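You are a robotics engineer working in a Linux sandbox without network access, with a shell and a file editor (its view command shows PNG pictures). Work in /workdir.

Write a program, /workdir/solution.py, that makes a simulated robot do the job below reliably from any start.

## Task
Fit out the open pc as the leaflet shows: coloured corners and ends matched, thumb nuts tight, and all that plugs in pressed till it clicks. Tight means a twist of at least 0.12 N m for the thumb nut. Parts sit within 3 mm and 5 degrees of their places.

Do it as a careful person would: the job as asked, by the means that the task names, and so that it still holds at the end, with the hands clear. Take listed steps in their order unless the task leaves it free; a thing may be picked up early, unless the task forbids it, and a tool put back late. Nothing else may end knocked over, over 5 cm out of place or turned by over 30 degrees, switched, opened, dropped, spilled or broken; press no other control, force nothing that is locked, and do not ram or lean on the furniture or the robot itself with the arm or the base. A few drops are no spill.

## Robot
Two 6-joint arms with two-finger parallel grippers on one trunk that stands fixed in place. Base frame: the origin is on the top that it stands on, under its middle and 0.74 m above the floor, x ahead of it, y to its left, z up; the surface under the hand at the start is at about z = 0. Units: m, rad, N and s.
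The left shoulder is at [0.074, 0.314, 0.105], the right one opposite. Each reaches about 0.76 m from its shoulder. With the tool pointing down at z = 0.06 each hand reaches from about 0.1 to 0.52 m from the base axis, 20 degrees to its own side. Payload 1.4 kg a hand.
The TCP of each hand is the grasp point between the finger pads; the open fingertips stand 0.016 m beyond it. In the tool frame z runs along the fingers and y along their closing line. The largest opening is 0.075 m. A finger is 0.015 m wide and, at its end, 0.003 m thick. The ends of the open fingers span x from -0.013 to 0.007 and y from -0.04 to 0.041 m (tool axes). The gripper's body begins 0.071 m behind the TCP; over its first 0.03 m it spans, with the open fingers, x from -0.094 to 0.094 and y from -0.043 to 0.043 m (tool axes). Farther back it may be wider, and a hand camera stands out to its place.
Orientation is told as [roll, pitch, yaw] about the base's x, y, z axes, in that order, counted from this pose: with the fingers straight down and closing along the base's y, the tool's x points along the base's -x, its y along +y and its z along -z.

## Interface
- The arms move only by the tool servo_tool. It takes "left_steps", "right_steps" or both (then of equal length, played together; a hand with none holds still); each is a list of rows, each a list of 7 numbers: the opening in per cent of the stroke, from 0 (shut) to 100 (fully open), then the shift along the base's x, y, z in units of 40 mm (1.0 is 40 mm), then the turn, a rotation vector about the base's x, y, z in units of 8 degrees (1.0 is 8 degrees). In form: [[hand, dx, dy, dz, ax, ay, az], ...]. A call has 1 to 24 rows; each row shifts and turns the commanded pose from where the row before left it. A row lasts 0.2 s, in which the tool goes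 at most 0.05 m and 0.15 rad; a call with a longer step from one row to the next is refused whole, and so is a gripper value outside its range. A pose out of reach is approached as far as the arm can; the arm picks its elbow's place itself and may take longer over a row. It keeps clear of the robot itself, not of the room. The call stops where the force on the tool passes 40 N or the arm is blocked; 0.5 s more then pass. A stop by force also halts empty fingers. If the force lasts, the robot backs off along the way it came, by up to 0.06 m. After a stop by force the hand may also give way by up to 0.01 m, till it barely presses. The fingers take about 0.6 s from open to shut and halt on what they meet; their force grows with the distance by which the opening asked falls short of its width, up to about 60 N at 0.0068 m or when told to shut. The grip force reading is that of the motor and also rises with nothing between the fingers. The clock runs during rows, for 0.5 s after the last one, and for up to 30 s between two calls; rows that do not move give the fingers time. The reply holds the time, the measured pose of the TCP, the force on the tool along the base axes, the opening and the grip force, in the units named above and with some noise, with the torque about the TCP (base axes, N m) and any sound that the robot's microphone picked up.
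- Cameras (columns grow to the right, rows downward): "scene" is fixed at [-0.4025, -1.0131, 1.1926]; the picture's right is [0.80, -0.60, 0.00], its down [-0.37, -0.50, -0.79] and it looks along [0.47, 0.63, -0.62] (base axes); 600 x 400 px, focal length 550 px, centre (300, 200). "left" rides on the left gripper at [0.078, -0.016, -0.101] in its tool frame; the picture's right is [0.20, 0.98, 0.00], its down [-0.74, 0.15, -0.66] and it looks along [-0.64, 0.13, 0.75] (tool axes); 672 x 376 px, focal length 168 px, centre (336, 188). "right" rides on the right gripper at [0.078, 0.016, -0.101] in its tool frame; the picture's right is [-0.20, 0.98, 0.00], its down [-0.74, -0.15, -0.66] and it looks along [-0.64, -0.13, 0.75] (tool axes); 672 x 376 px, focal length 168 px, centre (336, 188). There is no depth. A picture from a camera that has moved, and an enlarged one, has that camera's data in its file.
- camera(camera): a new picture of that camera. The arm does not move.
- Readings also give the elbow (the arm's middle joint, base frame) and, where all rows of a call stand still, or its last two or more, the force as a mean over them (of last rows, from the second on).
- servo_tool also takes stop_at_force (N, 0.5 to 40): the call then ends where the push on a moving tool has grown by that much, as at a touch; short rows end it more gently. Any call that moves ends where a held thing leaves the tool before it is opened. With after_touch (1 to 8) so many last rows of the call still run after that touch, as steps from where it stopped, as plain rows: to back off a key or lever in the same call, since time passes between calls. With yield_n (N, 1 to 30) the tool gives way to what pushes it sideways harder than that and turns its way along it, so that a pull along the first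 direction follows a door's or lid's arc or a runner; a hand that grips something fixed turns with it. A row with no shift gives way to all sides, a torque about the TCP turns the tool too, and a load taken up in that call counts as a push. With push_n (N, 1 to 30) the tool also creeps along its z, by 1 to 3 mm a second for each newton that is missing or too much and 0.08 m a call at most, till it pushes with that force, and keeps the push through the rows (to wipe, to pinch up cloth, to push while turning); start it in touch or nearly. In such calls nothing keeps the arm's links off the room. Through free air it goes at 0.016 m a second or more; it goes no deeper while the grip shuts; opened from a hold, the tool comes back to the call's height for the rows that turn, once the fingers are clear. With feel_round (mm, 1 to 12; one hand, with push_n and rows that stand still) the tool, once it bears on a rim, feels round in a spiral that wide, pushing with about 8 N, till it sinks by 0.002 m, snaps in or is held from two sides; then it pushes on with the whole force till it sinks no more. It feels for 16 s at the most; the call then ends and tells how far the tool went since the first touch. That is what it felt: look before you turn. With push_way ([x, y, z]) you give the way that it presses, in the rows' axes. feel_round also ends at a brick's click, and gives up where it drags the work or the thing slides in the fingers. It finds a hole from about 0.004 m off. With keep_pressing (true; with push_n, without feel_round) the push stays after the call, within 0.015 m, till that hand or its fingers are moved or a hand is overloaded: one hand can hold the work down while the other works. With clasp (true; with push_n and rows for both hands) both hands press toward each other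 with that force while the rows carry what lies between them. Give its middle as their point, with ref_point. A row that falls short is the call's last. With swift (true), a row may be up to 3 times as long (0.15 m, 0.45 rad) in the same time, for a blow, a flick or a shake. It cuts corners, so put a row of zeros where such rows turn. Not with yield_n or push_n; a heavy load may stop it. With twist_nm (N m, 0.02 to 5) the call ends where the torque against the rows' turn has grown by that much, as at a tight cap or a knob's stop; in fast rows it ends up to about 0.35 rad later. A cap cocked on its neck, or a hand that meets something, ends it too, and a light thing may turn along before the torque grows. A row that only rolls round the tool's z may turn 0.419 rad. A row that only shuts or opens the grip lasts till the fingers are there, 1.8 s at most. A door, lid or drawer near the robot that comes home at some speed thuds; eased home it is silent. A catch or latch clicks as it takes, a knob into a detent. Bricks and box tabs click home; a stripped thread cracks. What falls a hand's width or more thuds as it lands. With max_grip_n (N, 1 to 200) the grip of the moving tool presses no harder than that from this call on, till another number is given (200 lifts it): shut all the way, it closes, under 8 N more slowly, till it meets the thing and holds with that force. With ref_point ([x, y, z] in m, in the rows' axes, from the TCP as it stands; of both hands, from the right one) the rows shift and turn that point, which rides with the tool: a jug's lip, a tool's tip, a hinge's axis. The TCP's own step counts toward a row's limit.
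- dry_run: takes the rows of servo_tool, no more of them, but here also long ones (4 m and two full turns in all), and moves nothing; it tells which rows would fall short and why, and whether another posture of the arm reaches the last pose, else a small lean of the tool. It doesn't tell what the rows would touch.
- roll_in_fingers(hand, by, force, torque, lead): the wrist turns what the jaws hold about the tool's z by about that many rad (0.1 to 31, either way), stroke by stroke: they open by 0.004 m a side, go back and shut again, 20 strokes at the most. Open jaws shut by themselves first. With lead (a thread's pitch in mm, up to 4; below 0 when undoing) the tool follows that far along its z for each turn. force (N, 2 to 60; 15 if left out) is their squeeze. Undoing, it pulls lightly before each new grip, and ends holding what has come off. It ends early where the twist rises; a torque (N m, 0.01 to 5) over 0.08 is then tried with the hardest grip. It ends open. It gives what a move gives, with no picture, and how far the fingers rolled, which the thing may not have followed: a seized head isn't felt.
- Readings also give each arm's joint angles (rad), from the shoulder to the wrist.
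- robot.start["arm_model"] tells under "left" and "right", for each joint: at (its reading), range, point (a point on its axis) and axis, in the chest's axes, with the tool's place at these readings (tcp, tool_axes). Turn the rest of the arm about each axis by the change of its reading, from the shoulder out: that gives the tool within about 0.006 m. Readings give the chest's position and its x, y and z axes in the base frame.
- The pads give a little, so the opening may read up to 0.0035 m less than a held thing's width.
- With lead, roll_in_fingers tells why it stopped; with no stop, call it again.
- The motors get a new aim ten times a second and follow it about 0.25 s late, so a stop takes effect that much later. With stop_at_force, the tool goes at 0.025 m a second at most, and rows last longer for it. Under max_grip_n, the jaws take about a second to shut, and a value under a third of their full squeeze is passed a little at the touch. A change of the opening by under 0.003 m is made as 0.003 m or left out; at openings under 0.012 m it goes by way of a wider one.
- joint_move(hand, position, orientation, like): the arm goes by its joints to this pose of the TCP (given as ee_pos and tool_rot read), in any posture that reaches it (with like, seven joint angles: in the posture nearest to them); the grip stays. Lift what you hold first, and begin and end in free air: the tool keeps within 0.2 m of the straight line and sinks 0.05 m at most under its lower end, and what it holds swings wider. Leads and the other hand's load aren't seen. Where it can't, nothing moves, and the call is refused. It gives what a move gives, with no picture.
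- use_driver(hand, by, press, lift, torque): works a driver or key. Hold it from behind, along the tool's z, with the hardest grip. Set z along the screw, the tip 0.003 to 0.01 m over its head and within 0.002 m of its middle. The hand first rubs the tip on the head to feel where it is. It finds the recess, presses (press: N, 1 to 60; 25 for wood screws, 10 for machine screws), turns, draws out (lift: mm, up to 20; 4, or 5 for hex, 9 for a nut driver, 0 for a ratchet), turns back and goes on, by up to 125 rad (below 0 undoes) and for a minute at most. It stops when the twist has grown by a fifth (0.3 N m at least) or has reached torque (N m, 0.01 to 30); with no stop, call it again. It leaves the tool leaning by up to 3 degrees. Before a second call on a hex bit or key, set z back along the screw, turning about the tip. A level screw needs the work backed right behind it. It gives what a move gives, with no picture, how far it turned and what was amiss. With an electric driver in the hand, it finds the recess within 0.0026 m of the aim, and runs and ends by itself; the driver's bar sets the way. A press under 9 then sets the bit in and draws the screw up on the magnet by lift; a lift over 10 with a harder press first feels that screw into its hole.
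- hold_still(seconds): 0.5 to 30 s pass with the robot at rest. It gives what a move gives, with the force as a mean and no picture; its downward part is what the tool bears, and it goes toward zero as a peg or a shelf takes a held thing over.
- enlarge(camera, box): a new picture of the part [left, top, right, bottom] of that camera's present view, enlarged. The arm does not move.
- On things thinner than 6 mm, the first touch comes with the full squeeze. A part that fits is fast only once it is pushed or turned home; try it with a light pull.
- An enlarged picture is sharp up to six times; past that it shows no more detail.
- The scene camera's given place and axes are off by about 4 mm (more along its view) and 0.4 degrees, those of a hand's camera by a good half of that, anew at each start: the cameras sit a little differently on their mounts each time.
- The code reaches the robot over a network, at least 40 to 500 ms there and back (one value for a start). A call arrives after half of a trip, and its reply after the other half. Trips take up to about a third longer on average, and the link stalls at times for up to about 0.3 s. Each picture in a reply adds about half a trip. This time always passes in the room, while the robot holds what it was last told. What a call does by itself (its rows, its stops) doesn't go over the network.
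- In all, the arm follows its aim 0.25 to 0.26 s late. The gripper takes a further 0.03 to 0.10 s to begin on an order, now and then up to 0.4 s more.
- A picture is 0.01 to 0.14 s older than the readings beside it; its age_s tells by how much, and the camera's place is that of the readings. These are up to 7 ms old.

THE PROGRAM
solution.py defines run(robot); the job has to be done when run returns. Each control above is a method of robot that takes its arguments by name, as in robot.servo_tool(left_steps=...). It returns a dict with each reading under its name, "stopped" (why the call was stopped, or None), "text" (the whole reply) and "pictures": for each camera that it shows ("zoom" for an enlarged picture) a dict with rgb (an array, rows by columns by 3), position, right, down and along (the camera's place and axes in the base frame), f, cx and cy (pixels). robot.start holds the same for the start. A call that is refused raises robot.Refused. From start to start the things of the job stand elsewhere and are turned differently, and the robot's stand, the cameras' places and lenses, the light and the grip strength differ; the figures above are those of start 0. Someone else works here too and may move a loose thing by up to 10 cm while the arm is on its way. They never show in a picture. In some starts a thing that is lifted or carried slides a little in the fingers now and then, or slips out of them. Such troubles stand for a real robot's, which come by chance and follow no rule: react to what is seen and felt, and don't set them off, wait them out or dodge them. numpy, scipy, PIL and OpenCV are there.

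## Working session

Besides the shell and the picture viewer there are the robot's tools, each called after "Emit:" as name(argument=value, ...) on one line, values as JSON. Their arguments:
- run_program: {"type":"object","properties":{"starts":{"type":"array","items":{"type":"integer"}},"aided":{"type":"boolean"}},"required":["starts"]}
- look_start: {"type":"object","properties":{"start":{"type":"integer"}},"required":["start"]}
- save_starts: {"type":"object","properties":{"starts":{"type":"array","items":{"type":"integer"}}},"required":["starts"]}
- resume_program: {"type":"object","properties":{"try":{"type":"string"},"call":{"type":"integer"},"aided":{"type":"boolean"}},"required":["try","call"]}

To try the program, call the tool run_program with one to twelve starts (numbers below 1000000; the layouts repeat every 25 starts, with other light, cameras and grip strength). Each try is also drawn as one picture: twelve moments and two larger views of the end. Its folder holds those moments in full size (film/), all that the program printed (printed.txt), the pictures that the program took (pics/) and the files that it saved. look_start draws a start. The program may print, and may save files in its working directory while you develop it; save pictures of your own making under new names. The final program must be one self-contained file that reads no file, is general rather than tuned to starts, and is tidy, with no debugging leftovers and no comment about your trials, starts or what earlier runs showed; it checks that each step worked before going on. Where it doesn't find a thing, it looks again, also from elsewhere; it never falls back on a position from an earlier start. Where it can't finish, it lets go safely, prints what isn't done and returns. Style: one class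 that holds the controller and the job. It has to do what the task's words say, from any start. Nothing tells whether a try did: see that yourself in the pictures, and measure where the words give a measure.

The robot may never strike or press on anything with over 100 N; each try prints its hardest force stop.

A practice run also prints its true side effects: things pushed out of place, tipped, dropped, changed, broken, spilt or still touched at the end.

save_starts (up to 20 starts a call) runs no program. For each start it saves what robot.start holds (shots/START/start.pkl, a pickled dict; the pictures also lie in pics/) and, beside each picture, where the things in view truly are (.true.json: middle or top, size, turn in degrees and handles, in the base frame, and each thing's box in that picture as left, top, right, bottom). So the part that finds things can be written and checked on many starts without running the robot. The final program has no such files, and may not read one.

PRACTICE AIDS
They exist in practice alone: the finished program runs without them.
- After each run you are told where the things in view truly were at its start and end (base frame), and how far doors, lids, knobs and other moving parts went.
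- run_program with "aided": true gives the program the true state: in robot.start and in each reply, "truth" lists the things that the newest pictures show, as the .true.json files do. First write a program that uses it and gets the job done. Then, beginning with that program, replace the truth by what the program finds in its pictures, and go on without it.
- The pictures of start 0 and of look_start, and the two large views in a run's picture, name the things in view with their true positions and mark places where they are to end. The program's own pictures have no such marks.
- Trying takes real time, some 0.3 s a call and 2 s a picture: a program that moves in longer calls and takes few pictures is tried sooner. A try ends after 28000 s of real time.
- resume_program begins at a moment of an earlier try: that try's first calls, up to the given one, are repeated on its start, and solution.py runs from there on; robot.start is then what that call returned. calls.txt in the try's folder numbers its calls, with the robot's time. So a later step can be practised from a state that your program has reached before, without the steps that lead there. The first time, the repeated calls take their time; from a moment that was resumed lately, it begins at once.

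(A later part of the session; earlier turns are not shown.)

```bash
cd /workdir; cat src/k_work.py src/l_look.py src/n_job.py
```

```text
    # ------------------------------------------------------------ moving finely

    def ease(self, arm, joints, rest=3):
        """A short smooth move of the command to these joint angles."""
        start = unchain(arm.side, arm.aim)
        step = gap(arm.aim, chain(arm.side, joints).tool)
        count = 4 + int(max(length(step[:3]) / 0.06, length(step[3:]) / 0.02))
        shares = (1 - np.cos(np.arange(1, count + 1) * math.pi / count)) / 2
        return self.send(arm, chain(arm.side, start + shares[:, None] * (joints - start)).tool, rest)

    def learn(self, arm, tool):
        """Learns by how much the joints trail on their way to this pose; gives what is left to go."""
        arm.trim = np.clip(arm.trim + 0.8 * (self.solve(arm, tool) - arm.joints - arm.play), -0.1, 0.1)
        here = self.tool(arm)
        trace('   step z %.1f left' % (here[2, 3] / MM), (tool - here)[:3, 3] / MM, 'rot', gap(here, tool)[:3] / DEG, 'F', arm.force, 'lead', (unchain(arm.side, arm.aim) - arm.joints) * 1e3, level=2)  #dbg
        return Record(shift=(tool - here)[:3, 3], turn=length(gap(here, tool)[:3]))

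    def step_to(self, arm, tool):
        joints = self.solve(arm, tool)
        if self.reach(arm, joints) < 0:
            raise Trouble(f"the {arm.name} arm is at the end of its reach")
        self.unhindered(arm, self.ease(arm, np.clip(joints + arm.trim, JOINT_LOW, JOINT_HIGH)))
        return self.learn(arm, tool)

    def relax(self, arm):
        """Takes the push off the hand and leaves it where it is."""
        arm.trim = np.zeros(6)
        self.ease(arm, arm.joints, 2)

    def steer(self, arm, tool, within, weights=1):
        """Brings the tool to this pose in free air."""
        for _ in range(7):
            left = self.step_to(arm, tool)
            if length(left.shift * weights) < within and left.turn < 12 * within:
                break

    def creep(self, arm, tool, stride):
        """Goes straight to this pose step by step; gives how far short of it something stopped the hand."""
        start = self.tool(arm)[:3, 3]
        way, distance = unit(tool[:3, 3] - start), length(tool[:3, 3] - start)
        left, stalls = distance, 0
        for _ in range(int(distance / stride) + 10):
            before = left
            self.step_to(arm, shifted(tool, -way * max(left - stride, 0)))
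            left, strain = (tool[:3, 3] - self.tool(arm)[:3, 3]) @ way, -arm.force @ way - 4 * length(way[:2])
            stalls = (stalls + 1 + (strain > 5.5)) * (before - left < 0.4 * stride and strain > 2.5)
            if left < 0.6 * MM or stalls > 1:
                break
        return left

    def stir(self, arm):
        """Bears down lightly and pushes round in a widening circle, so that what rests on a rim may find its way in."""
        joints, turns = arm.joints, np.linspace(0, 1, 18)
        forces = spin(Z, 5 * math.pi * turns)[..., X] * np.interp(turns, [0, 0.1, 0.9, 1], [0, 3, 6, 0])[:, None] - 5 * UP
        aims = joints + np.array([deflection(arm.side, joints, force) for force in forces])
        self.unhindered(arm, self.send(arm, np.r_[self.paced(arm, aims[:1]), chain(arm.side, aims[1:]).tool], 1))

    def press(self, arm, most, aside, clicks):
        """Presses the held part down ever harder, and with a force aside, till more clicks are heard or the force is at its most."""
        joints = arm.joints
        lean = lambda force: self.ease(arm, joints + deflection(arm.side, joints, force), 2)
        for force in (8, 16, 22, 27, 31, 35, 38, 41, 44, 47, 50):
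            halted = lean(aside - force * UP)["halt"]
            trace('   press', force, 'moved', (self.tool(arm) - self.links(arm, joints).tool)[:3, 3] / MM, 'F', arm.force, level=1.5)  #dbg
            if halted or self.clicks > clicks or arm.force[Z] > most or force > 1.4 * most:
                break
        trace('pressed', force, 'F', arm.force, 'click' if self.clicks > clicks else 'silent')  #dbg
        if force > 8:
            lean(-3 * UP)
        self.relax(arm)

    def withdraw(self, arm, shift, rest=0):
        """Moves the hand straight by this shift; it turns where the arm can't keep it as it is."""
        if length(shift) > MM:
            joints = self.displaced(arm, self.tool(arm), np.linspace(0, 1, 9)[1:, None] * shift)
            arm.trim = FRICTION / STIFFNESS * np.tanh((joints[-1] - arm.joints) / 0.02)
            if arm.load:
                arm.trim += deflection(arm.side, arm.joints, 1.5 * UP)
            self.glide(arm, np.clip(joints + arm.trim, JOINT_LOW, JOINT_HIGH), 0.3, rest)

    def go_near(self, arm, tool):
        """Brings the tool to this pose by a clear way, the last of it slowly, and lets it settle there."""
        self.attempt = arm, self.solve(arm, tool)
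        if np.abs(self.solve(arm, tool) - arm.joints).max() > 0.12:
            shift = self.headroom(arm, tool)
            above = self.displaced(arm, tool, shift[None])[0]
            self.travel(arm, above)
            if shift.any():
                self.steer(arm, self.links(arm, above).tool, 4 * MM, [1, 1, 0.3])
        self.steer(arm, tool, 3 * MM)

    # ------------------------------------------------------------ looking closely

    def look_over(self, arm, shape, frame, spare):
        return self.look_at(arm, apply(frame, shape.bulk[0].points), spare)

    def post_witness(self, arm, shape, frame):
        """Brings the other hand to where its camera sees a shape from the side; gives a list of the hands that see it."""
        other, links = self.other(arm), self.links(arm, arm.joints)
        points = apply(frame, shape.skin[::len(shape.skin) // 20 + 1])
        middle = points.mean(0)
        joints = self.viewpoints(other, np.tile(middle, (6000, 1)), (0.18, 0.55), 0.35 if middle[Z] < 0.1 else -0.2)[:400]
        sights = (self.links(other, joints).tool @ other.mount)[:, :3, 3] - middle
        lines = points + np.geomspace(0.008, 0.16, 8)[:, None, None, None] * unit(sights)[:, None]
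        free = (room_over(self.levels, lines) >= 0) & (room_along(*links.points[2:4], lines) > 0.04)
        tool = frame @ inverse(arm.load.pose) if arm.load else links.tool
        free &= room_beside(hand_solids(arm.side, round(arm.width, 3)), apply(inverse(tool), lines)) > 0
        parallax = length(np.cross(unit(sights), unit((links.tool @ arm.mount)[:3, 3] - middle)))
        worth = free.all(0).mean(1) * parallax * (0.7 + np.abs(unit(sights) @ links.tool[:3, Y]))
        worth /= np.maximum(length(sights), 0.28)
        best = np.argsort(-worth)[:200]
        room = self.room_for(other, joints[best]) if len(best) else worth
        costs = np.where(room > 0.04, -worth[best] * np.minimum(room + 0.05, 0.12), np.inf)
        if any(self.visit(other, goal, 3) for goal in joints[best[cheapest(costs)[:4]]]):
            return [arm, other]
        trace('NO WITNESS', len(joints))  #dbg
        return [arm]

    def inspect(self, arm, part):
        """Tells from close by where a resting part is; gives its pose as this hand sees it, or None where it lies far off."""
        kind, before = part.kind, part.pose
        look = lambda hands: self.prepare([self.look_over(hand, part.shape, before, 0.02) for hand in hands], [part])
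        views, others = look([arm]), self.scene([part])
        if unhidden(views[0], apply(before, part.shape.skin)) < 0.6:
            views += look(self.post_witness(arm, part.shape, before)[1:])
            self.park(self.other(arm))
        best = weigh(views, kind, before, others)
        rivals = [weigh(views, kind, bedded(kind, frame), others) for frame in mistakable(kind, before)]
        if best.merit < 0.3:
            near = lambda points: length(points - apply(before, part.shape.middle)) < 0.04
            rivals.append(detect(views, kind, near, self.present([part]), self.random) or best)
        best = max([best] + rivals, key=lambda seen: credit(kind, seen) * (1.07 if seen is best else 1))
        trace('inspect', kind.name, 'found %.2f merit %.2f' % (best.found, best.merit), steps(before, best.pose), 'at', best.pose[:3, 3] / MM, 'rivals', ' '.join('%.2f' % (credit(kind, r) / (credit(kind, best) + 1e-6)) for r in rivals))  #dbg
        shot(views, part.shape, best.pose, others, 'inspect')  #dbg
        frame = aligned(kind, bedded(kind, best.pose), before)
        moved = length(apply(frame, part.shape.skin) - apply(before, part.shape.skin)).max()
        if best.merit < (0.13 if moved < 0.02 else 0.2):
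            self.lose(part, "is not where it was", doubted=True)
        part.pose, part.merit = frame, best.merit
        if moved < 5 * MM:
            return shifted(part.pose, (apply(best.pose, part.shape.middle) - apply(part.pose, part.shape.middle)))
        return None

    def lose(self, part, why, doubted=False):
        """Strikes off a part's pose, so that it will be looked for, lying any way up."""
        part.last, part.pose, part.seat = apply(part.pose, part.shape.middle), None, None
        part.kind, part.misses = tumbled(part.kind), 0
        part.doubted += [part.last] * doubted
        raise Trouble(f"the {part.kind.name} {why}")

    def miss_load(self, arm):
        load, arm.load = arm.load, None
        load.part.pose = self.tool(arm) @ load.pose
        self.lose(load.part, "slipped out of the fingers")

    def feel_load(self, arm):
        """Checks that the part is still between the fingers; gives its pose."""
        if arm.load.width > THIN and arm.width < 0.6 * MM:
            self.miss_load(arm)
        arm.load.part.pose = self.tool(arm) @ arm.load.pose
        return arm.load.part.pose

    def fit_load(self, arm, views, others):
        """Tells from these views, its own hand's first, how a part sits in the fingers; only two views show a great change."""
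        load, tool = arm.load, views[0].tool
        shape, guess, spread = load.part.shape, tool @ load.pose, slack_of(load.pose)
        seen = fit(views, shape, guess, spread / 6, others, 5)
        if len(views) > 1:
            wide = home_in(views, shape, guess, spread, others, self.random, 0.9, 4, 1.25 if load.sure else 1.1)
            if wide.found > CLEAR:
                seen, load.sure = wide, True
        trace('load', load.part.kind.name, 'views %d found %.2f width %.1f' % (len(views), seen.found, arm.width / MM), steps(pose(position=PAD), aligned(load.part.kind, inverse(tool) @ seen.pose, load.pose) @ inverse(load.pose) @ pose(position=PAD)))  #dbg
        shot(views, shape, seen.pose, others, 'load')  #dbg
        load.found = seen.found
        if seen.found > 0.2:
            load.pose = aligned(load.part.kind, inverse(tool) @ seen.pose, load.pose)

    def load_views(self, arm):
        """Pictures of the held part in free air from its own hand and, if there is a place for that, the other."""
        shape, frame = arm.load.part.shape, self.feel_load(arm)
        hands = self.post_witness(arm, shape, frame)
        views = [self.look_over(arm, shape, self.feel_load(arm), 0.015)]
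        for other in hands[1:]:
            fingers, tool = fingers_shape(round(arm.width, 4)), views[0].tool
            side = self.look_at(other, np.r_[apply(frame, shape.skin), apply(tool, fingers.skin)], 0.01)
            holder = side.own.pop(1)
            if register(side, fingers, tool, apply(tool, PAD), [(shape, frame)], self.random):
                side.own.append(holder)
                views.append(side)
        return views

    def check_load(self, arm):
        """Looks how the part sits in the fingers, in free air, and from the side too if it shows badly."""
        self.fit_load(arm, [self.look_over(arm, arm.load.part.shape, self.feel_load(arm), 0.015)], self.scene())
        if arm.load.found < 0.25 and arm.load.width > THIN:
            arm.load.sure = False
            self.fit_load(arm, self.load_views(arm), self.scene())

    def show_load(self, arm):
        """Holds the part up between the arms and weighs the ways in which it may sit; puts it down if none fits."""
        load, kind = arm.load, arm.load.part.kind
        options = self.solve(arm, meeting_poses(arm.side)[:600])
        options = options[np.argsort(length(options - arm.joints))[:100]]
        self.park(self.other(arm))
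        self.travel(arm, options[np.minimum(self.room_for(arm, options), 0.06).argmax()])
        views = self.load_views(arm)
        self.fit_load(arm, views, [])
        swings = pose(position=PAD) @ pose(spin(Y, np.array([25, -25, 50, -50, 75, -75]) * DEG)) @ pose(position=-PAD)
        flips = [frame for frame in mistakable(kind, load.pose) if length(gap(load.pose, aligned(kind, frame, load.pose))[:3]) > 1]
        starts, tool = [load.pose, *(swings @ load.pose), *flips], views[0].tool
        fits = [fit(views, kind.shape, tool @ start, slack_of(start) * 2, [], 5) for start in starts]
        credits = np.array([seen.found * seen.count ** 0.35 for seen in fits])
        credits[:1 + len(swings)] *= 0.93 if load.refused and kind.leans > 1 else 1.1
        credits[0] *= 1.05
        best = fits[credits.argmax()]
        trace('shown', kind.name, 'refused' * load.refused, 'found %.2f' % best.found, 'choice', credits.argmax(), ' '.join('%.2f' % c for c in credits / (credits.max() + 1e-9)))  #dbg
        shot(views, kind.shape, best.pose, [], 'shown')  #dbg
        if best.found > 0.2:
            load.pose = aligned(kind, inverse(tool) @ best.pose, load.pose)
        load.sure, load.refused = True, False
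        if best.found < 0.2:
            self.put_down(arm)
            self.lose(load.part, "could not be made out in the fingers")

    def move_pc(self, frame):
        """Enters that the PC now stands at this pose, with all that is fitted in it."""
        trace('PC MOVED', steps(self.pc.pose, level(frame)))  #dbg
        shift = level(frame) @ inverse(self.pc.pose)
        for thing in [self.pc] + [thing for thing in self.things if thing.seat is not None]:
            thing.pose = shift @ thing.pose
        self.chart()

    def seat_views(self, hands, part, place):
        """Pictures of a part and its place in the PC from these hands, each laid onto what the part is fitted to."""
        base = next((t for t in self.things if t.kind and t.kind.name == part.kind.base), self.pc)
        points = np.r_[apply(part.pose, part.shape.skin), apply(self.pc.pose @ place, np.c_[0.05 * np.array(SIGNS), np.zeros(4)])]
        views = []
        for hand in hands:
            view, middle = self.look_at(hand, points, 0.008), apply(self.pc.pose, place[:3, 3])
            eye = view.pose
            if not self.lay_onto(view, base, part, middle):
                if views:
                    break
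                self.pc.astray = True
                raise Trouble(f"the seat of the {part.kind.name} could not be made out")
            drift, before = eye @ inverse(view.pose), self.pc.pose
            if not views and length((apply(drift, middle) - middle)[:2]) > 4 * MM:
                self.move_pc(drift @ before)
                move_view(view, self.pc.pose @ inverse(before))
            views.append(view)
        return views

    def lay_onto(self, view, base, part, point):
        """Lays a view onto a base, or where too little of that shows onto the PC with all in it; tells whether it could."""
        others = self.scene([base, part]) + [(part.shape, part.pose)]
        laid = register(view, base.shape, base.pose, point, others, self.random, 0.27)
        shot([view], base.shape, base.pose, others, 'base')  #dbg
        if laid:
            return True
        fitted = [thing for thing in self.things if thing.seat is not None and thing is not part]
        whole = joined(self.pc.shape, [(thing.shape, inverse(self.pc.pose) @ thing.pose) for thing in fitted])
        others = self.scene([self.pc, part, *fitted]) + [(part.shape, part.pose)]
        return register(view, whole, self.pc.pose, point, others, self.random)

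    def as_read(self, view, place):
        """A place in the PC as the readings of the arm that took this view have it."""
        return self.links(view.arm, view.joints).tool @ inverse(view.tool) @ self.pc.pose @ place

    def sight_seat(self, hands, place):
        """Looks at the held part over its place; gives that as the first hand's readings have it."""
        arm = hands[0]
        self.feel_load(arm)
        views = self.seat_views(hands, arm.load.part, place)
        self.fit_load(arm, views, self.scene())
        return self.as_read(views[0], place)

    def check_seated(self, hands, part, place):
        """Looks at a part that was let go in its place; tells by how much it stands too high."""
        views = self.seat_views(hands, part, place)
        others, shape, frame = self.scene([part]), part.shape, self.pc.pose @ place
        seen = home_in(views, shape, part.pose, about(pose(position=-shape.middle), doubt(1.5, 1.5)), others, self.random, 0.4, 4, 1.2)
        part.pose = aligned(part.kind, seen.pose, frame)
        off = gap(frame, part.pose)
        trace('seated', part.kind.name, 'views %d found %.2f' % (len(views), seen.found), steps(frame, part.pose))  #dbg
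        shot(views, shape, part.pose, others, 'seated')  #dbg
        if seen.found < 0.15:
            self.lose(part, "is not to be seen in its seat")
        if length(off[3:5]) > 3.5 * MM or length(off[:2]) > part.kind.slant or off[5] > part.kind.proud + 2.2 * MM:
            part.kind, part.seat = tumbled(part.kind), None
            raise Trouble(f"the {part.kind.name} does not sit well")
        return off[5]

    # ------------------------------------------------------------ the steps of the leaflet

    def recover(self):
        """Eases both hands off whatever they touch and takes them clear."""
        self.chart()
        for arm in sorted(self.arms, key=lambda arm: bool(arm.load)):
            try:
                self.relax(arm)
                if not arm.load and arm.width < MM:
                    self.grip(arm, 2 * SLACK)
                tool = self.tool(arm)
                room = lambda shifts: self.room_for(arm, self.displaced(arm, tool, shifts))
                if self.room_for(arm, arm.joints[None])[0] < 0.02:
                    ways = HOVER * np.array([UP, -tool[:3, Z]])
                    self.withdraw(arm, ways[(room(ways / 3) + room(ways)).argmax()])
                self.anchor(arm)
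                if arm.load:
                    arm.load.sure = False
                else:
                    self.park(arm)
            except (Trouble, self.robot.Refused) as trouble:
                print(f"While clearing the hands, {trouble}.")

    def persist(self, step, *arguments):
        """Repeats a step till it tells that it is done, and clears the hands after each setback."""
        self.setbacks = []
        for _ in range(6 * SETBACKS):
            try:
                if step(*arguments):
                    return
            except (Trouble, self.robot.Refused) as trouble:
                print(f"Trying again: {trouble}.")
                save(self, 'trouble')  #dbg
                self.recover()
                self.setbacks.append(self.attempt)
                if len(self.setbacks) > SETBACKS:
                    raise Trouble(trouble) from None
        raise Trouble("it does not get on")

    def advance(self, kind, seat):
        """Does the next thing that brings a part of this kind into this seat; tells whether it is home."""
        if self.pc.astray:
            self.look_for_pc()
        parts = [thing for thing in self.things if thing.kind and thing.kind.name == kind.name]
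        for part in parts:
            if part.seat is not None and np.array_equal(part.seat, seat):
                return not kind.proud or self.tighten(part)
        for part in parts:
            if part.pose is None and (part.last is not None or all(p.pose is None or p.seat is not None for p in parts)):
                self.look_for(part)
        holder = next((arm for arm in self.arms if arm.load), None)
        if holder:
            self.feel_load(holder)
            plan = self.plan(holder.load.part, seat)
            plan.then() if plan.cost < np.inf else self.put_down(holder)
            return False
        loose = [part for part in parts if part.seat is None and part.pose is not None]
        if not loose:
            raise Trouble(f"no {kind.name} was found")
        strayed = [part for part in loose if self.in_pc(apply(part.pose, part.shape.middle)[None])[0]]
        part, plan = min(((part, self.plan(part, seat)) for part in strayed or loose), key=lambda pair: pair[1].cost)
        low = np.ptp(apply(part.pose, part.shape.skin)[:, Z]) < 0.03 or plan.cost == np.inf
        aside = self.plan_shove(part) if low and plan.cost > 3 * REGRIP else plan
        if aside.cost + REGRIP < plan.cost:
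            self.shove(aside.arm, part, aside.tool, aside.shift)
        elif plan.cost < np.inf:
            self.take(plan.arm, part, plan.grip)
        else:
            self.lose(part, "lies where no grip was found for it", doubted=True)
        return False

    def let_go(self):
        """Puts what is held down on the table, gently, and takes both hands away."""
        for arm in self.arms * 3:
            try:
                if arm.load:
                    self.put_down(arm)
            except (Trouble, self.robot.Refused) as trouble:
                print(f"While letting go, {trouble}.")
                self.recover()
                self.setbacks.append(self.attempt)
        self.recover()

    def get_ready(self):
        """Finds the PC, learns the arms' errors on it and takes stock of the table."""
        views = [view for arm in self.arms for view in self.sweep(arm, (0.6, -0.1, -0.8))]
        self.pc.pose = self.find_pc(views)
        self.calibrate()
        self.take_stock(views)
        return True

    def work(self):
        """Does the job in the leaflet's order."""
        steps = [(kind, seat) for kind in self.kinds for seat in kind.seats]
        try:
            self.wake()
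            self.persist(self.get_ready)
            while steps:
                self.persist(self.advance, *steps[0])
                steps.pop(0)
            print("The PC is fitted out.")
        except (Trouble, self.robot.Refused) as trouble:
            print(f"Stopped: {trouble}. Not fitted: {', '.join(kind.name for kind, _ in steps)}.")
        self.let_go()


def run(robot):
    Assembler(robot).work()
```

```bash
cd /workdir; cat src/f_plan.py src/j_plan.py
```

```text
# ---------------------------------------------------------------- planning

HOVER = 0.04
BACK = pose(position=[0, 0, -HOVER])
PECKS = np.array([(0, 0), (0, 0), (1.3, 0), (-1.3, 0), (0, 1.3), (0, -1.3), (2, 2), (-2, -2), (2, -2), (-2, 2)]) * MM
PITCH = 0.8 * MM
TIGHT = 0.17    # N m
CLEAR = 0.27    # the share of its edges that are found where a thing shows clearly
THIN = 2.5 * MM    # a grip up to this width can't be told from an empty one by the opening
REGRIP = 4    # what a change of grip costs a plan
SETBACKS = 12    # borne in one step before it is given up


def cheapest(costs):
    """The indices of the finite costs, the lowest first."""
    return np.argsort(costs)[:np.isfinite(costs).sum()]


def grip_of(load):
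    return as_grips([(inverse(load.pose), load.width, 0)])


def slack_of(frame):
    """The covariance of a step of a part that was gripped to have this pose in the tool's axes."""
    return about(pose(position=-PAD) @ frame, doubt([1, 3, 1], [2, 0.8, 2]))


def holding(load, frame, height):
    """The tool's pose at which a held part is this high over a pose."""
    return shifted(frame, height * UP) @ inverse(load.pose)


def varied(grips, costs, count):
    """The indices of cheap grips of which no two are much alike."""
    return thin_out(grips.pose[:len(costs)], costs, [PAD, [0, 0, -0.06], [-0.05, 0, -0.03]], count, 0.016)


def passing_costs(first, second):
    """What it costs to pass a part from each of the first grips to each of the second."""
    room = room_between(first, second)
    return np.where(room > 2 * MM, REGRIP + 6 * MM / np.maximum(room, MM), np.inf)


@functools.lru_cache(2)
def meeting_poses(side):
    """Tool poses, spread at random, that an arm reaches with ease in the air between the two arms."""
    random = np.random.default_rng(1)
    tools = pose(Rotation.from_quat(random.normal(size=(40000, 4))).as_matrix(),
                 random.uniform([0.17, -0.12, 0.1], [0.42, 0.12, 0.32], (40000, 3)))
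    return tools[leeway(unchain(side, tools)) > 0.15][:4000]

    # ------------------------------------------------------------ choosing grips

    def rate(self, arm, tools, widths, openings, rise):
        """What it costs to have the hand at each of these poses, to work its fingers there and to lift it from there."""
        joints = self.solve(arm, tools)
        ease = np.minimum(self.reach(arm, joints), self.reach(arm, self.solve(arm, shifted(tools, rise * UP))))
        chosen = np.nonzero((ease > 0.03) & (tools[:, Z, Z] < -0.5) & (np.abs(tools[:, Z, Y]) < 0.8))[0]
        other, hand = self.other(arm), hand_skin(arm.side)
        parked = Record(**{**vars(other), "joints": self.parking(other), "load": None})
        costs, ends = np.full(len(tools), np.inf), hand.points[:, Z] > 0
        for batch in np.array_split(chosen, len(chosen) // 100 + 1) if len(chosen) else []:
            across = np.linspace(widths[batch] + 4 * MM, openings[batch], 4, endpoint=False)[..., None, None]
            tips = apply(tools[batch], hand.points[ends] + hand.opens[ends] * across)
            room = np.minimum(self.room(arm, joints[batch], openings[batch], None, parked),
                              room_over(self.levels, tips, 2.5).min((0, 2)) + 0.5 * MM)
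            costs[batch] = np.where(room > 0.5 * MM, 4 * MM / (np.abs(room) + MM) + 0.04 / ease[batch], np.inf)
        return costs + self.distrust(arm, joints)

    def distrust(self, arm, joints):
        """What it costs to come near postures in which something went wrong; it also makes the plans vary."""
        near = [3 * np.exp(-(length(joints - tried) / 0.4) ** 2) for who, tried in filter(None, self.setbacks) if who is arm]
        return sum(near) + 0.5 * len(self.setbacks) * self.random.random(len(joints))

    def rate_picks(self, arm, kind, frames, grips):
        """What it costs to pick a part up or set it down, for each of its poses and each grip."""
        tools = frames[:, None] @ grips.pose
        lever = length((apply(tools, PAD) - apply(frames, kind.shape.middle)[:, None])[..., :2])
        costs = self.rate(arm, tools.reshape(-1, 4, 4), *np.tile([grips.width, grips.opening], len(frames)), 0.5 * HOVER)
        return costs.reshape(lever.shape) + grips.cost + (lever / 0.06) ** 2 + 2 * (1 + tools[..., Z, Z])

    def rate_seats(self, arm, kind, frames, grips):
        """What it costs to press a part home, for each of its poses there and each grip."""
        tools = (frames[:, None] @ grips.pose).reshape(-1, 4, 4)
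        costs = self.rate(arm, tools, *np.tile([grips.width, grips.opening], len(frames)), kind.entry + 0.012)
        lead = deflection(arm.side, self.solve(arm, tools), -kind.force * UP)
        costs += 15 * np.maximum((lead / MOST_LEAD).max(1) - 0.85, 0) + (2 + kind.force / 6) * (1 + tools[:, Z, Z])
        lever = length(apply(grips.pose, PAD)[:, :2]) / (0.012 + 0.25 * kind.shape.high[:2].max())
        return costs.reshape(len(frames), -1) + grips.cost + lever ** 2 * (0.25 + kind.force / 48)

    def raised(self, frame, grips):
        """The grips for a part that lies in this pose, raised where the fingertips would meet what is under it."""
        tips = apply(frame @ grips.pose, fingertips(grips.opening))
        rise = np.clip(1.2 * MM - room_over(self.levels, tips - 0.01 * UP).min(1) - 0.01, 0, 3 * MM)
        grips = grips.copy()
        grips.pose = grips.approach = shifted(grips.pose, rise[:, None] * frame[Z, :3])
        grips.cost += rise / (2 * MM)
        return grips

    def picks(self, arm, part, askew):
        """A part's grips with what it costs to pick it up in each.

        If need be the fingers close askew and wider, and so turn the part into the grip."""
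        grips = self.raised(part.pose, part.kind.grips)
        grips.cost = self.rate_picks(arm, part.kind, part.pose[None], grips)[0]
        upper = np.nonzero((part.pose @ grips.pose)[:, Z, Z] < -0.3)[0]
        if askew and len(upper):
            index = self.random.choice(upper, 12000)
            steps = self.random.uniform(-1, 1, (len(index), 6)) * [25 * DEG, 4 * DEG, 30 * DEG, 3 * MM, 2 * MM, 0]
            steps *= self.random.random((len(index), 1)) ** 0.5
            trials = part.kind.grips[index]
            trials.pose = nudged(trials.pose @ pose(position=PAD), steps) @ pose(position=-PAD)
            trials.cost += 2 + (length(steps[:, :3]) / (14 * DEG)) ** 2
            near = np.nonzero(self.reach(arm, self.solve(arm, part.pose @ trials.pose)) > 0.03)[0][:2500]
            index, trials = index[near], self.raised(part.pose, trials[near])
            points = apply(inverse(trials.pose), part.kind.skin)
            for _ in range(5):
                tight = room_to_hand(points, trials.opening[:, None]).min(1, initial=1) < 2 * MM
                trials.opening = np.minimum(trials.opening + 4 * MM * tight, STROKE)
            index, trials = index[~tight], self.raised(part.pose, trials[~tight])
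            costs = self.rate_picks(arm, part.kind, part.pose[None], trials)[0]
            for k in cheapest(costs):
                if costs[k] < grips.cost[index[k]]:
                    grips[index[k]] = (*grips[index[k]].item()[:2], costs[k], trials.pose[k], trials.opening[k])
        return grips

    def seat_poses(self, kind, seat):
        return self.pc.pose @ pose(position=seat) @ kind.turns

    def plan(self, part, seat, askew=False):
        """The cheapest way to bring a part to its seat: its cost, the first arm and grip, and what follows."""
        kind, count = part.kind, len(part.kind.turns)
        self.chart(part)
        seats = self.seat_poses(kind, seat)
        best, holds, ends = Record(cost=np.inf), {}, {}
        for arm in self.arms:
            ends[arm.name] = np.tile(self.rate_seats(arm, kind, seats, kind.grips[:len(kind.grips) // count]).min(0), count)
            if arm.load:
                grips = grip_of(arm.load)
                costs = self.rate_seats(arm, kind, seats, grips).min(0)
            elif self.other(arm).load:
                continue
            else:
                grips = self.picks(arm, part, askew)
                costs = grips.cost + ends[arm.name]
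            if costs.min() < best.cost:
                best = Record(cost=costs.min(), arm=arm, grip=grips[costs.argmin()], then=functools.partial(self.insert, arm, seat))
            holds[arm.name] = grips[varied(grips, grips.cost, 24)]
        for planner in (self.plan_relay, self.plan_handovers):
            best = planner(kind, holds, ends, best)
        trace('plan', kind.name, 'holds', [len(h) for h in holds.values()], 'ends', np.array([e.min() for e in ends.values()]), 'cost %.1f' % best.cost, *([best.arm.name, best.then.func.__name__] if best.cost < 99 else []))  #dbg
        if best.cost > 15 and not askew and not any(arm.load for arm in self.arms):
            return self.plan(part, seat, True)
        return best

    def easier_places(self, part):
        """Shifts by which a part can slide over the table, and what it then costs to pick it up."""
        shape = part.shape
        ways = (self.pc.pose[:3, :3] @ spin(Z, np.arange(0, 360, 2.5) * DEG))[..., X]
        shifts = ways[:, None] * np.r_[0:0.06:0.005, 0.06:0.28:0.01][:, None]
        core = apply(part.pose, np.clip(shape.skin, *np.sort([shape.low + 5 * MM, shape.high - 5 * MM], 0)))
        solid = cv2.morphologyEx(self.ground, cv2.MORPH_OPEN, np.ones((7, 7)))
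        room = room_over(relief(self.scene([part]), solid), core + shifts[..., None, :], 9)
        free = np.minimum.accumulate((room < 0).sum(-1) <= (room[0, 0] < 0).sum(), 1) & (length(shifts) > 0.015)
        shifts, costs = shifts[free], 10 * length(shifts[free]) + 2 - 80 * np.clip(room[free], 0, 0.025).mean(-1)
        kept = thin_out(pose(position=shifts), costs, np.zeros((1, 3)), 30, 0.025)
        flat = bedded(part.kind, part.pose, 45 * DEG)
        frames, grips = shifted(flat, shifts[kept]), self.raised(flat, part.kind.grips)
        picks = [self.rate_picks(arm, part.kind, frames, grips) for arm in self.arms] if len(kept) else np.zeros((2, 0, 4))
        remote = lambda frames: np.min([length(frames[..., :3, 3] - shoulder(side)) for side in (1, -1)], 0)
        nearer = np.where(remote(frames) < remote(part.pose) - 0.02, 40 * remote(frames), np.inf) if remote(part.pose) > 0.55 else np.inf
        picks = np.sort(np.hstack(picks))[:, :4]
        return shifts[kept], costs[kept] + np.minimum(np.minimum(picks, picks[:, :1] + 4).mean(1), nearer)

    def plan_shove(self, part):
        """The cheapest way to slide a part, under the shut fingertips or before them, to where it is easy to pick up."""
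        self.chart(part)
        middle, points = apply(part.pose, part.shape.middle), apply(part.pose, part.shape.skin)
        foot = middle * [1, 1, 0]
        top = foot - room_over(relief([(part.shape, part.pose)], 0 * self.ground), foot) * UP
        shifts, onward = self.easier_places(part)
        onward += 2 * REGRIP
        turns = axes_from(self.random.normal([0, 0, -1], [0.8, 0.8, 0], (20000, 3)), self.random.normal(size=(20000, 3)))
        turns = turns[(turns[:, Z] @ (hand_skin(1).points[::5] - TIP * UP).T).min(1) > -0.008]
        best = Record(cost=np.inf)
        for k, arm in itertools.product(cheapest(onward)[:12], self.arms):
            way = unit(shifts[k])
            behind = ((middle - points) @ way)[np.abs(np.cross(way, points - middle)[:, Z]) < 0.012].max(initial=0)
            rolls = part.kind.round and abs(way @ part.pose[:3, Z]) < 0.95
            rear = foot + (points[:, Z].min() + 5 * MM) * UP - (behind + 0.011) * way
            for tip, shift in [(rear, shifts[k] + 6 * MM * way), (top, shifts[k])][:(2 - rolls) * (onward[k] + 2 < best.cost)]:
                tools = pose(turns, tip - TIP * turns[..., Z])
                tools = tools[self.reach(arm, self.solve(arm, tools)) > 0.03][:800]
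                tools = tools[(tip is top) | (room_to_hand(apply(inverse(tools), points), 0).min(1) > 3 * MM)]
                costs = 2 * (1 + tools[:, Z, Z]) + onward[k] + (tip is top)
                costs += 9 * (FORCE_MODE[0] == (tip is rear))  #dbg
                for share in (0, 1, 0.33, 0.67):
                    left = np.isfinite(costs)
                    if left.any():
                        costs[left] += self.rate(arm, shifted(tools[left], share * shift), *np.zeros((2, left.sum())), 0.01) / 4
                if costs.min(initial=np.inf) < best.cost:
                    best = Record(cost=costs.min(), arm=arm, tool=tools[costs.argmin()], shift=shift)
        trace('shove', part.kind.name, 'cost %.1f' % best.cost, *([best.arm.name, 'tip', apply(best.tool, TIP * UP) / MM, 'tilt %.0f' % (math.acos(-best.tool[Z, Z]) / DEG), best.shift / MM] if best.cost < 99 else []))  #dbg
        return best

    def free_spots(self, radius, count, least=5 * MM):
        """Places where the table is bare within this radius, the handiest for both arms first."""
        places = np.array([(x, y, 0) for x in np.arange(0.1, 0.5, 0.015) for y in np.arange(-0.5, 0.5, 0.015)])
        disc = np.array([spin(Z, angle)[:, X] * r for angle in np.arange(0, 6.28, 0.3) for r in np.arange(0, radius, 0.006)])
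        room = room_over(self.levels, places[:, None] + disc + 2 * MM * UP, 20).min(1)
        awkward = np.max([length(places - shoulder(side)) for side in (1, -1)], 0) - 4 * room + (room < 5 * MM)
        spots = []
        for place in places[np.argsort(awkward)][room[np.argsort(awkward)] > least]:
            if len(spots) < count and all(length(place - spot) > 0.04 for spot in spots):
                spots.append(place)
        return np.reshape(spots, (-1, 3))

    def plan_relay(self, kind, holds, ends, best):
        """The best plan, or a cheaper one in which the part is set down on the table and taken up anew."""
        if not kind.stands or best.cost < 2 + REGRIP:
            return best
        places = self.free_spots(length(kind.shape.high[:2]) + 0.006, 6)
        spots = pose(spin(Z, np.arange(12) * 30 * DEG), places[:, None]).reshape(-1, 4, 4)
        onward = np.full(len(spots), np.inf)
        for arm in self.arms if len(spots) else []:
            chosen = varied(kind.grips, ends[arm.name][:len(kind.grips) // len(kind.turns)], 8)
            if len(chosen):
                costs = self.rate_picks(arm, kind, spots, self.raised(spots[0], kind.grips[chosen])) + ends[arm.name][chosen]
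                onward = np.minimum(onward, costs.min(1))
        for arm in self.arms if len(spots) else []:
            grips = holds.get(arm.name, [])[:12]
            if len(grips):
                costs = self.rate_picks(arm, kind, spots, grips) + onward[:, None] + REGRIP
                spot, k = np.unravel_index(costs.argmin(), costs.shape)
                if costs.min() < best.cost:
                    best = Record(cost=costs.min(), arm=arm, grip=grips[k], then=functools.partial(self.set_down, arm, spots[spot]))
        return best

    def plan_handovers(self, kind, holds, ends, best):
        """The best plan, or a cheaper one in which the hands pass the part to each other once or more."""
        least = min(grips.cost.min(initial=np.inf) for grips in holds.values())
        awkward = kind.grips.cost + (length(apply(kind.grips.pose, PAD) - kind.shape.middle) / 0.06) ** 2
        for passes in range(3):
            onward = {}
            for giver in self.arms:
                ahead = ends[self.other(giver).name]
                chosen = varied(kind.grips, np.where(least + REGRIP + ahead < best.cost, ahead, np.inf), 60)
                grips, own = kind.grips[chosen], holds.get(giver.name, kind.grips[:0])
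                costs = own.cost[:, None] + passing_costs(own, grips) + ahead[chosen]
                for i, j in zip(*np.unravel_index(cheapest(costs.ravel())[:12], costs.shape)) if costs.size else []:
                    joints = self.meeting(giver, own[i], grips[j]) if costs[i, j] < best.cost else None
                    if joints is not None:
                        best = Record(cost=costs[i, j], arm=giver, grip=own[i],
                                      then=functools.partial(self.hand_over, giver, joints, grips[j]))
                onward[giver.name] = grips, ahead[chosen]
            if passes == 2 or best.cost < least + (passes + 2) * REGRIP + 2:
                break
            between = self.random.permutation(len(kind.grips))[:300]
            ends = {name: np.full(len(kind.grips), np.inf) for name in ends}
            for name, (grips, ahead) in onward.items():
                costs = passing_costs(kind.grips[between], grips[:24]) + ahead[:24]
                ends[name][between] = awkward[between] + costs.min(1, initial=np.inf)
        return best

    def meeting(self, giver, held, grip):
        """The giver's joint angles at which the other hand can come to this grip, or None."""
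        taker = self.other(giver)
        tools = meeting_poses(giver.side)
        theirs = tools @ inverse(held.pose) @ grip.pose
        joints = [self.solve(arm, np.stack([own, own @ BACK], 1)) for arm, own in ((giver, tools), (taker, theirs))]
        ease = np.minimum(self.reach(giver, joints[0]), self.reach(taker, joints[1])).min(1)
        doubts = self.distrust(giver, joints[0][:, 0]) + self.distrust(taker, joints[1][:, 1])
        for k in np.argsort(0.6 * tools[:, Z, 3] - np.minimum(ease, 0.3) + 0.05 * doubts)[:10]:
            if ease[k] > 0.08 and all(
                    self.room(arm, own[k], width).min() > 0.025 and self.room(arm, own[k], width, None, Record(
                        **{**vars(self.other(arm)), "joints": others[k, 0], "load": None, "width": across})).min() > 2 * MM
                    for arm, own, others, width, across in ((giver, *joints, held.width, grip.width),
                                                            (taker, *joints[::-1], grip.width, held.width))):
                return joints[0][k, 0]
        return None
```

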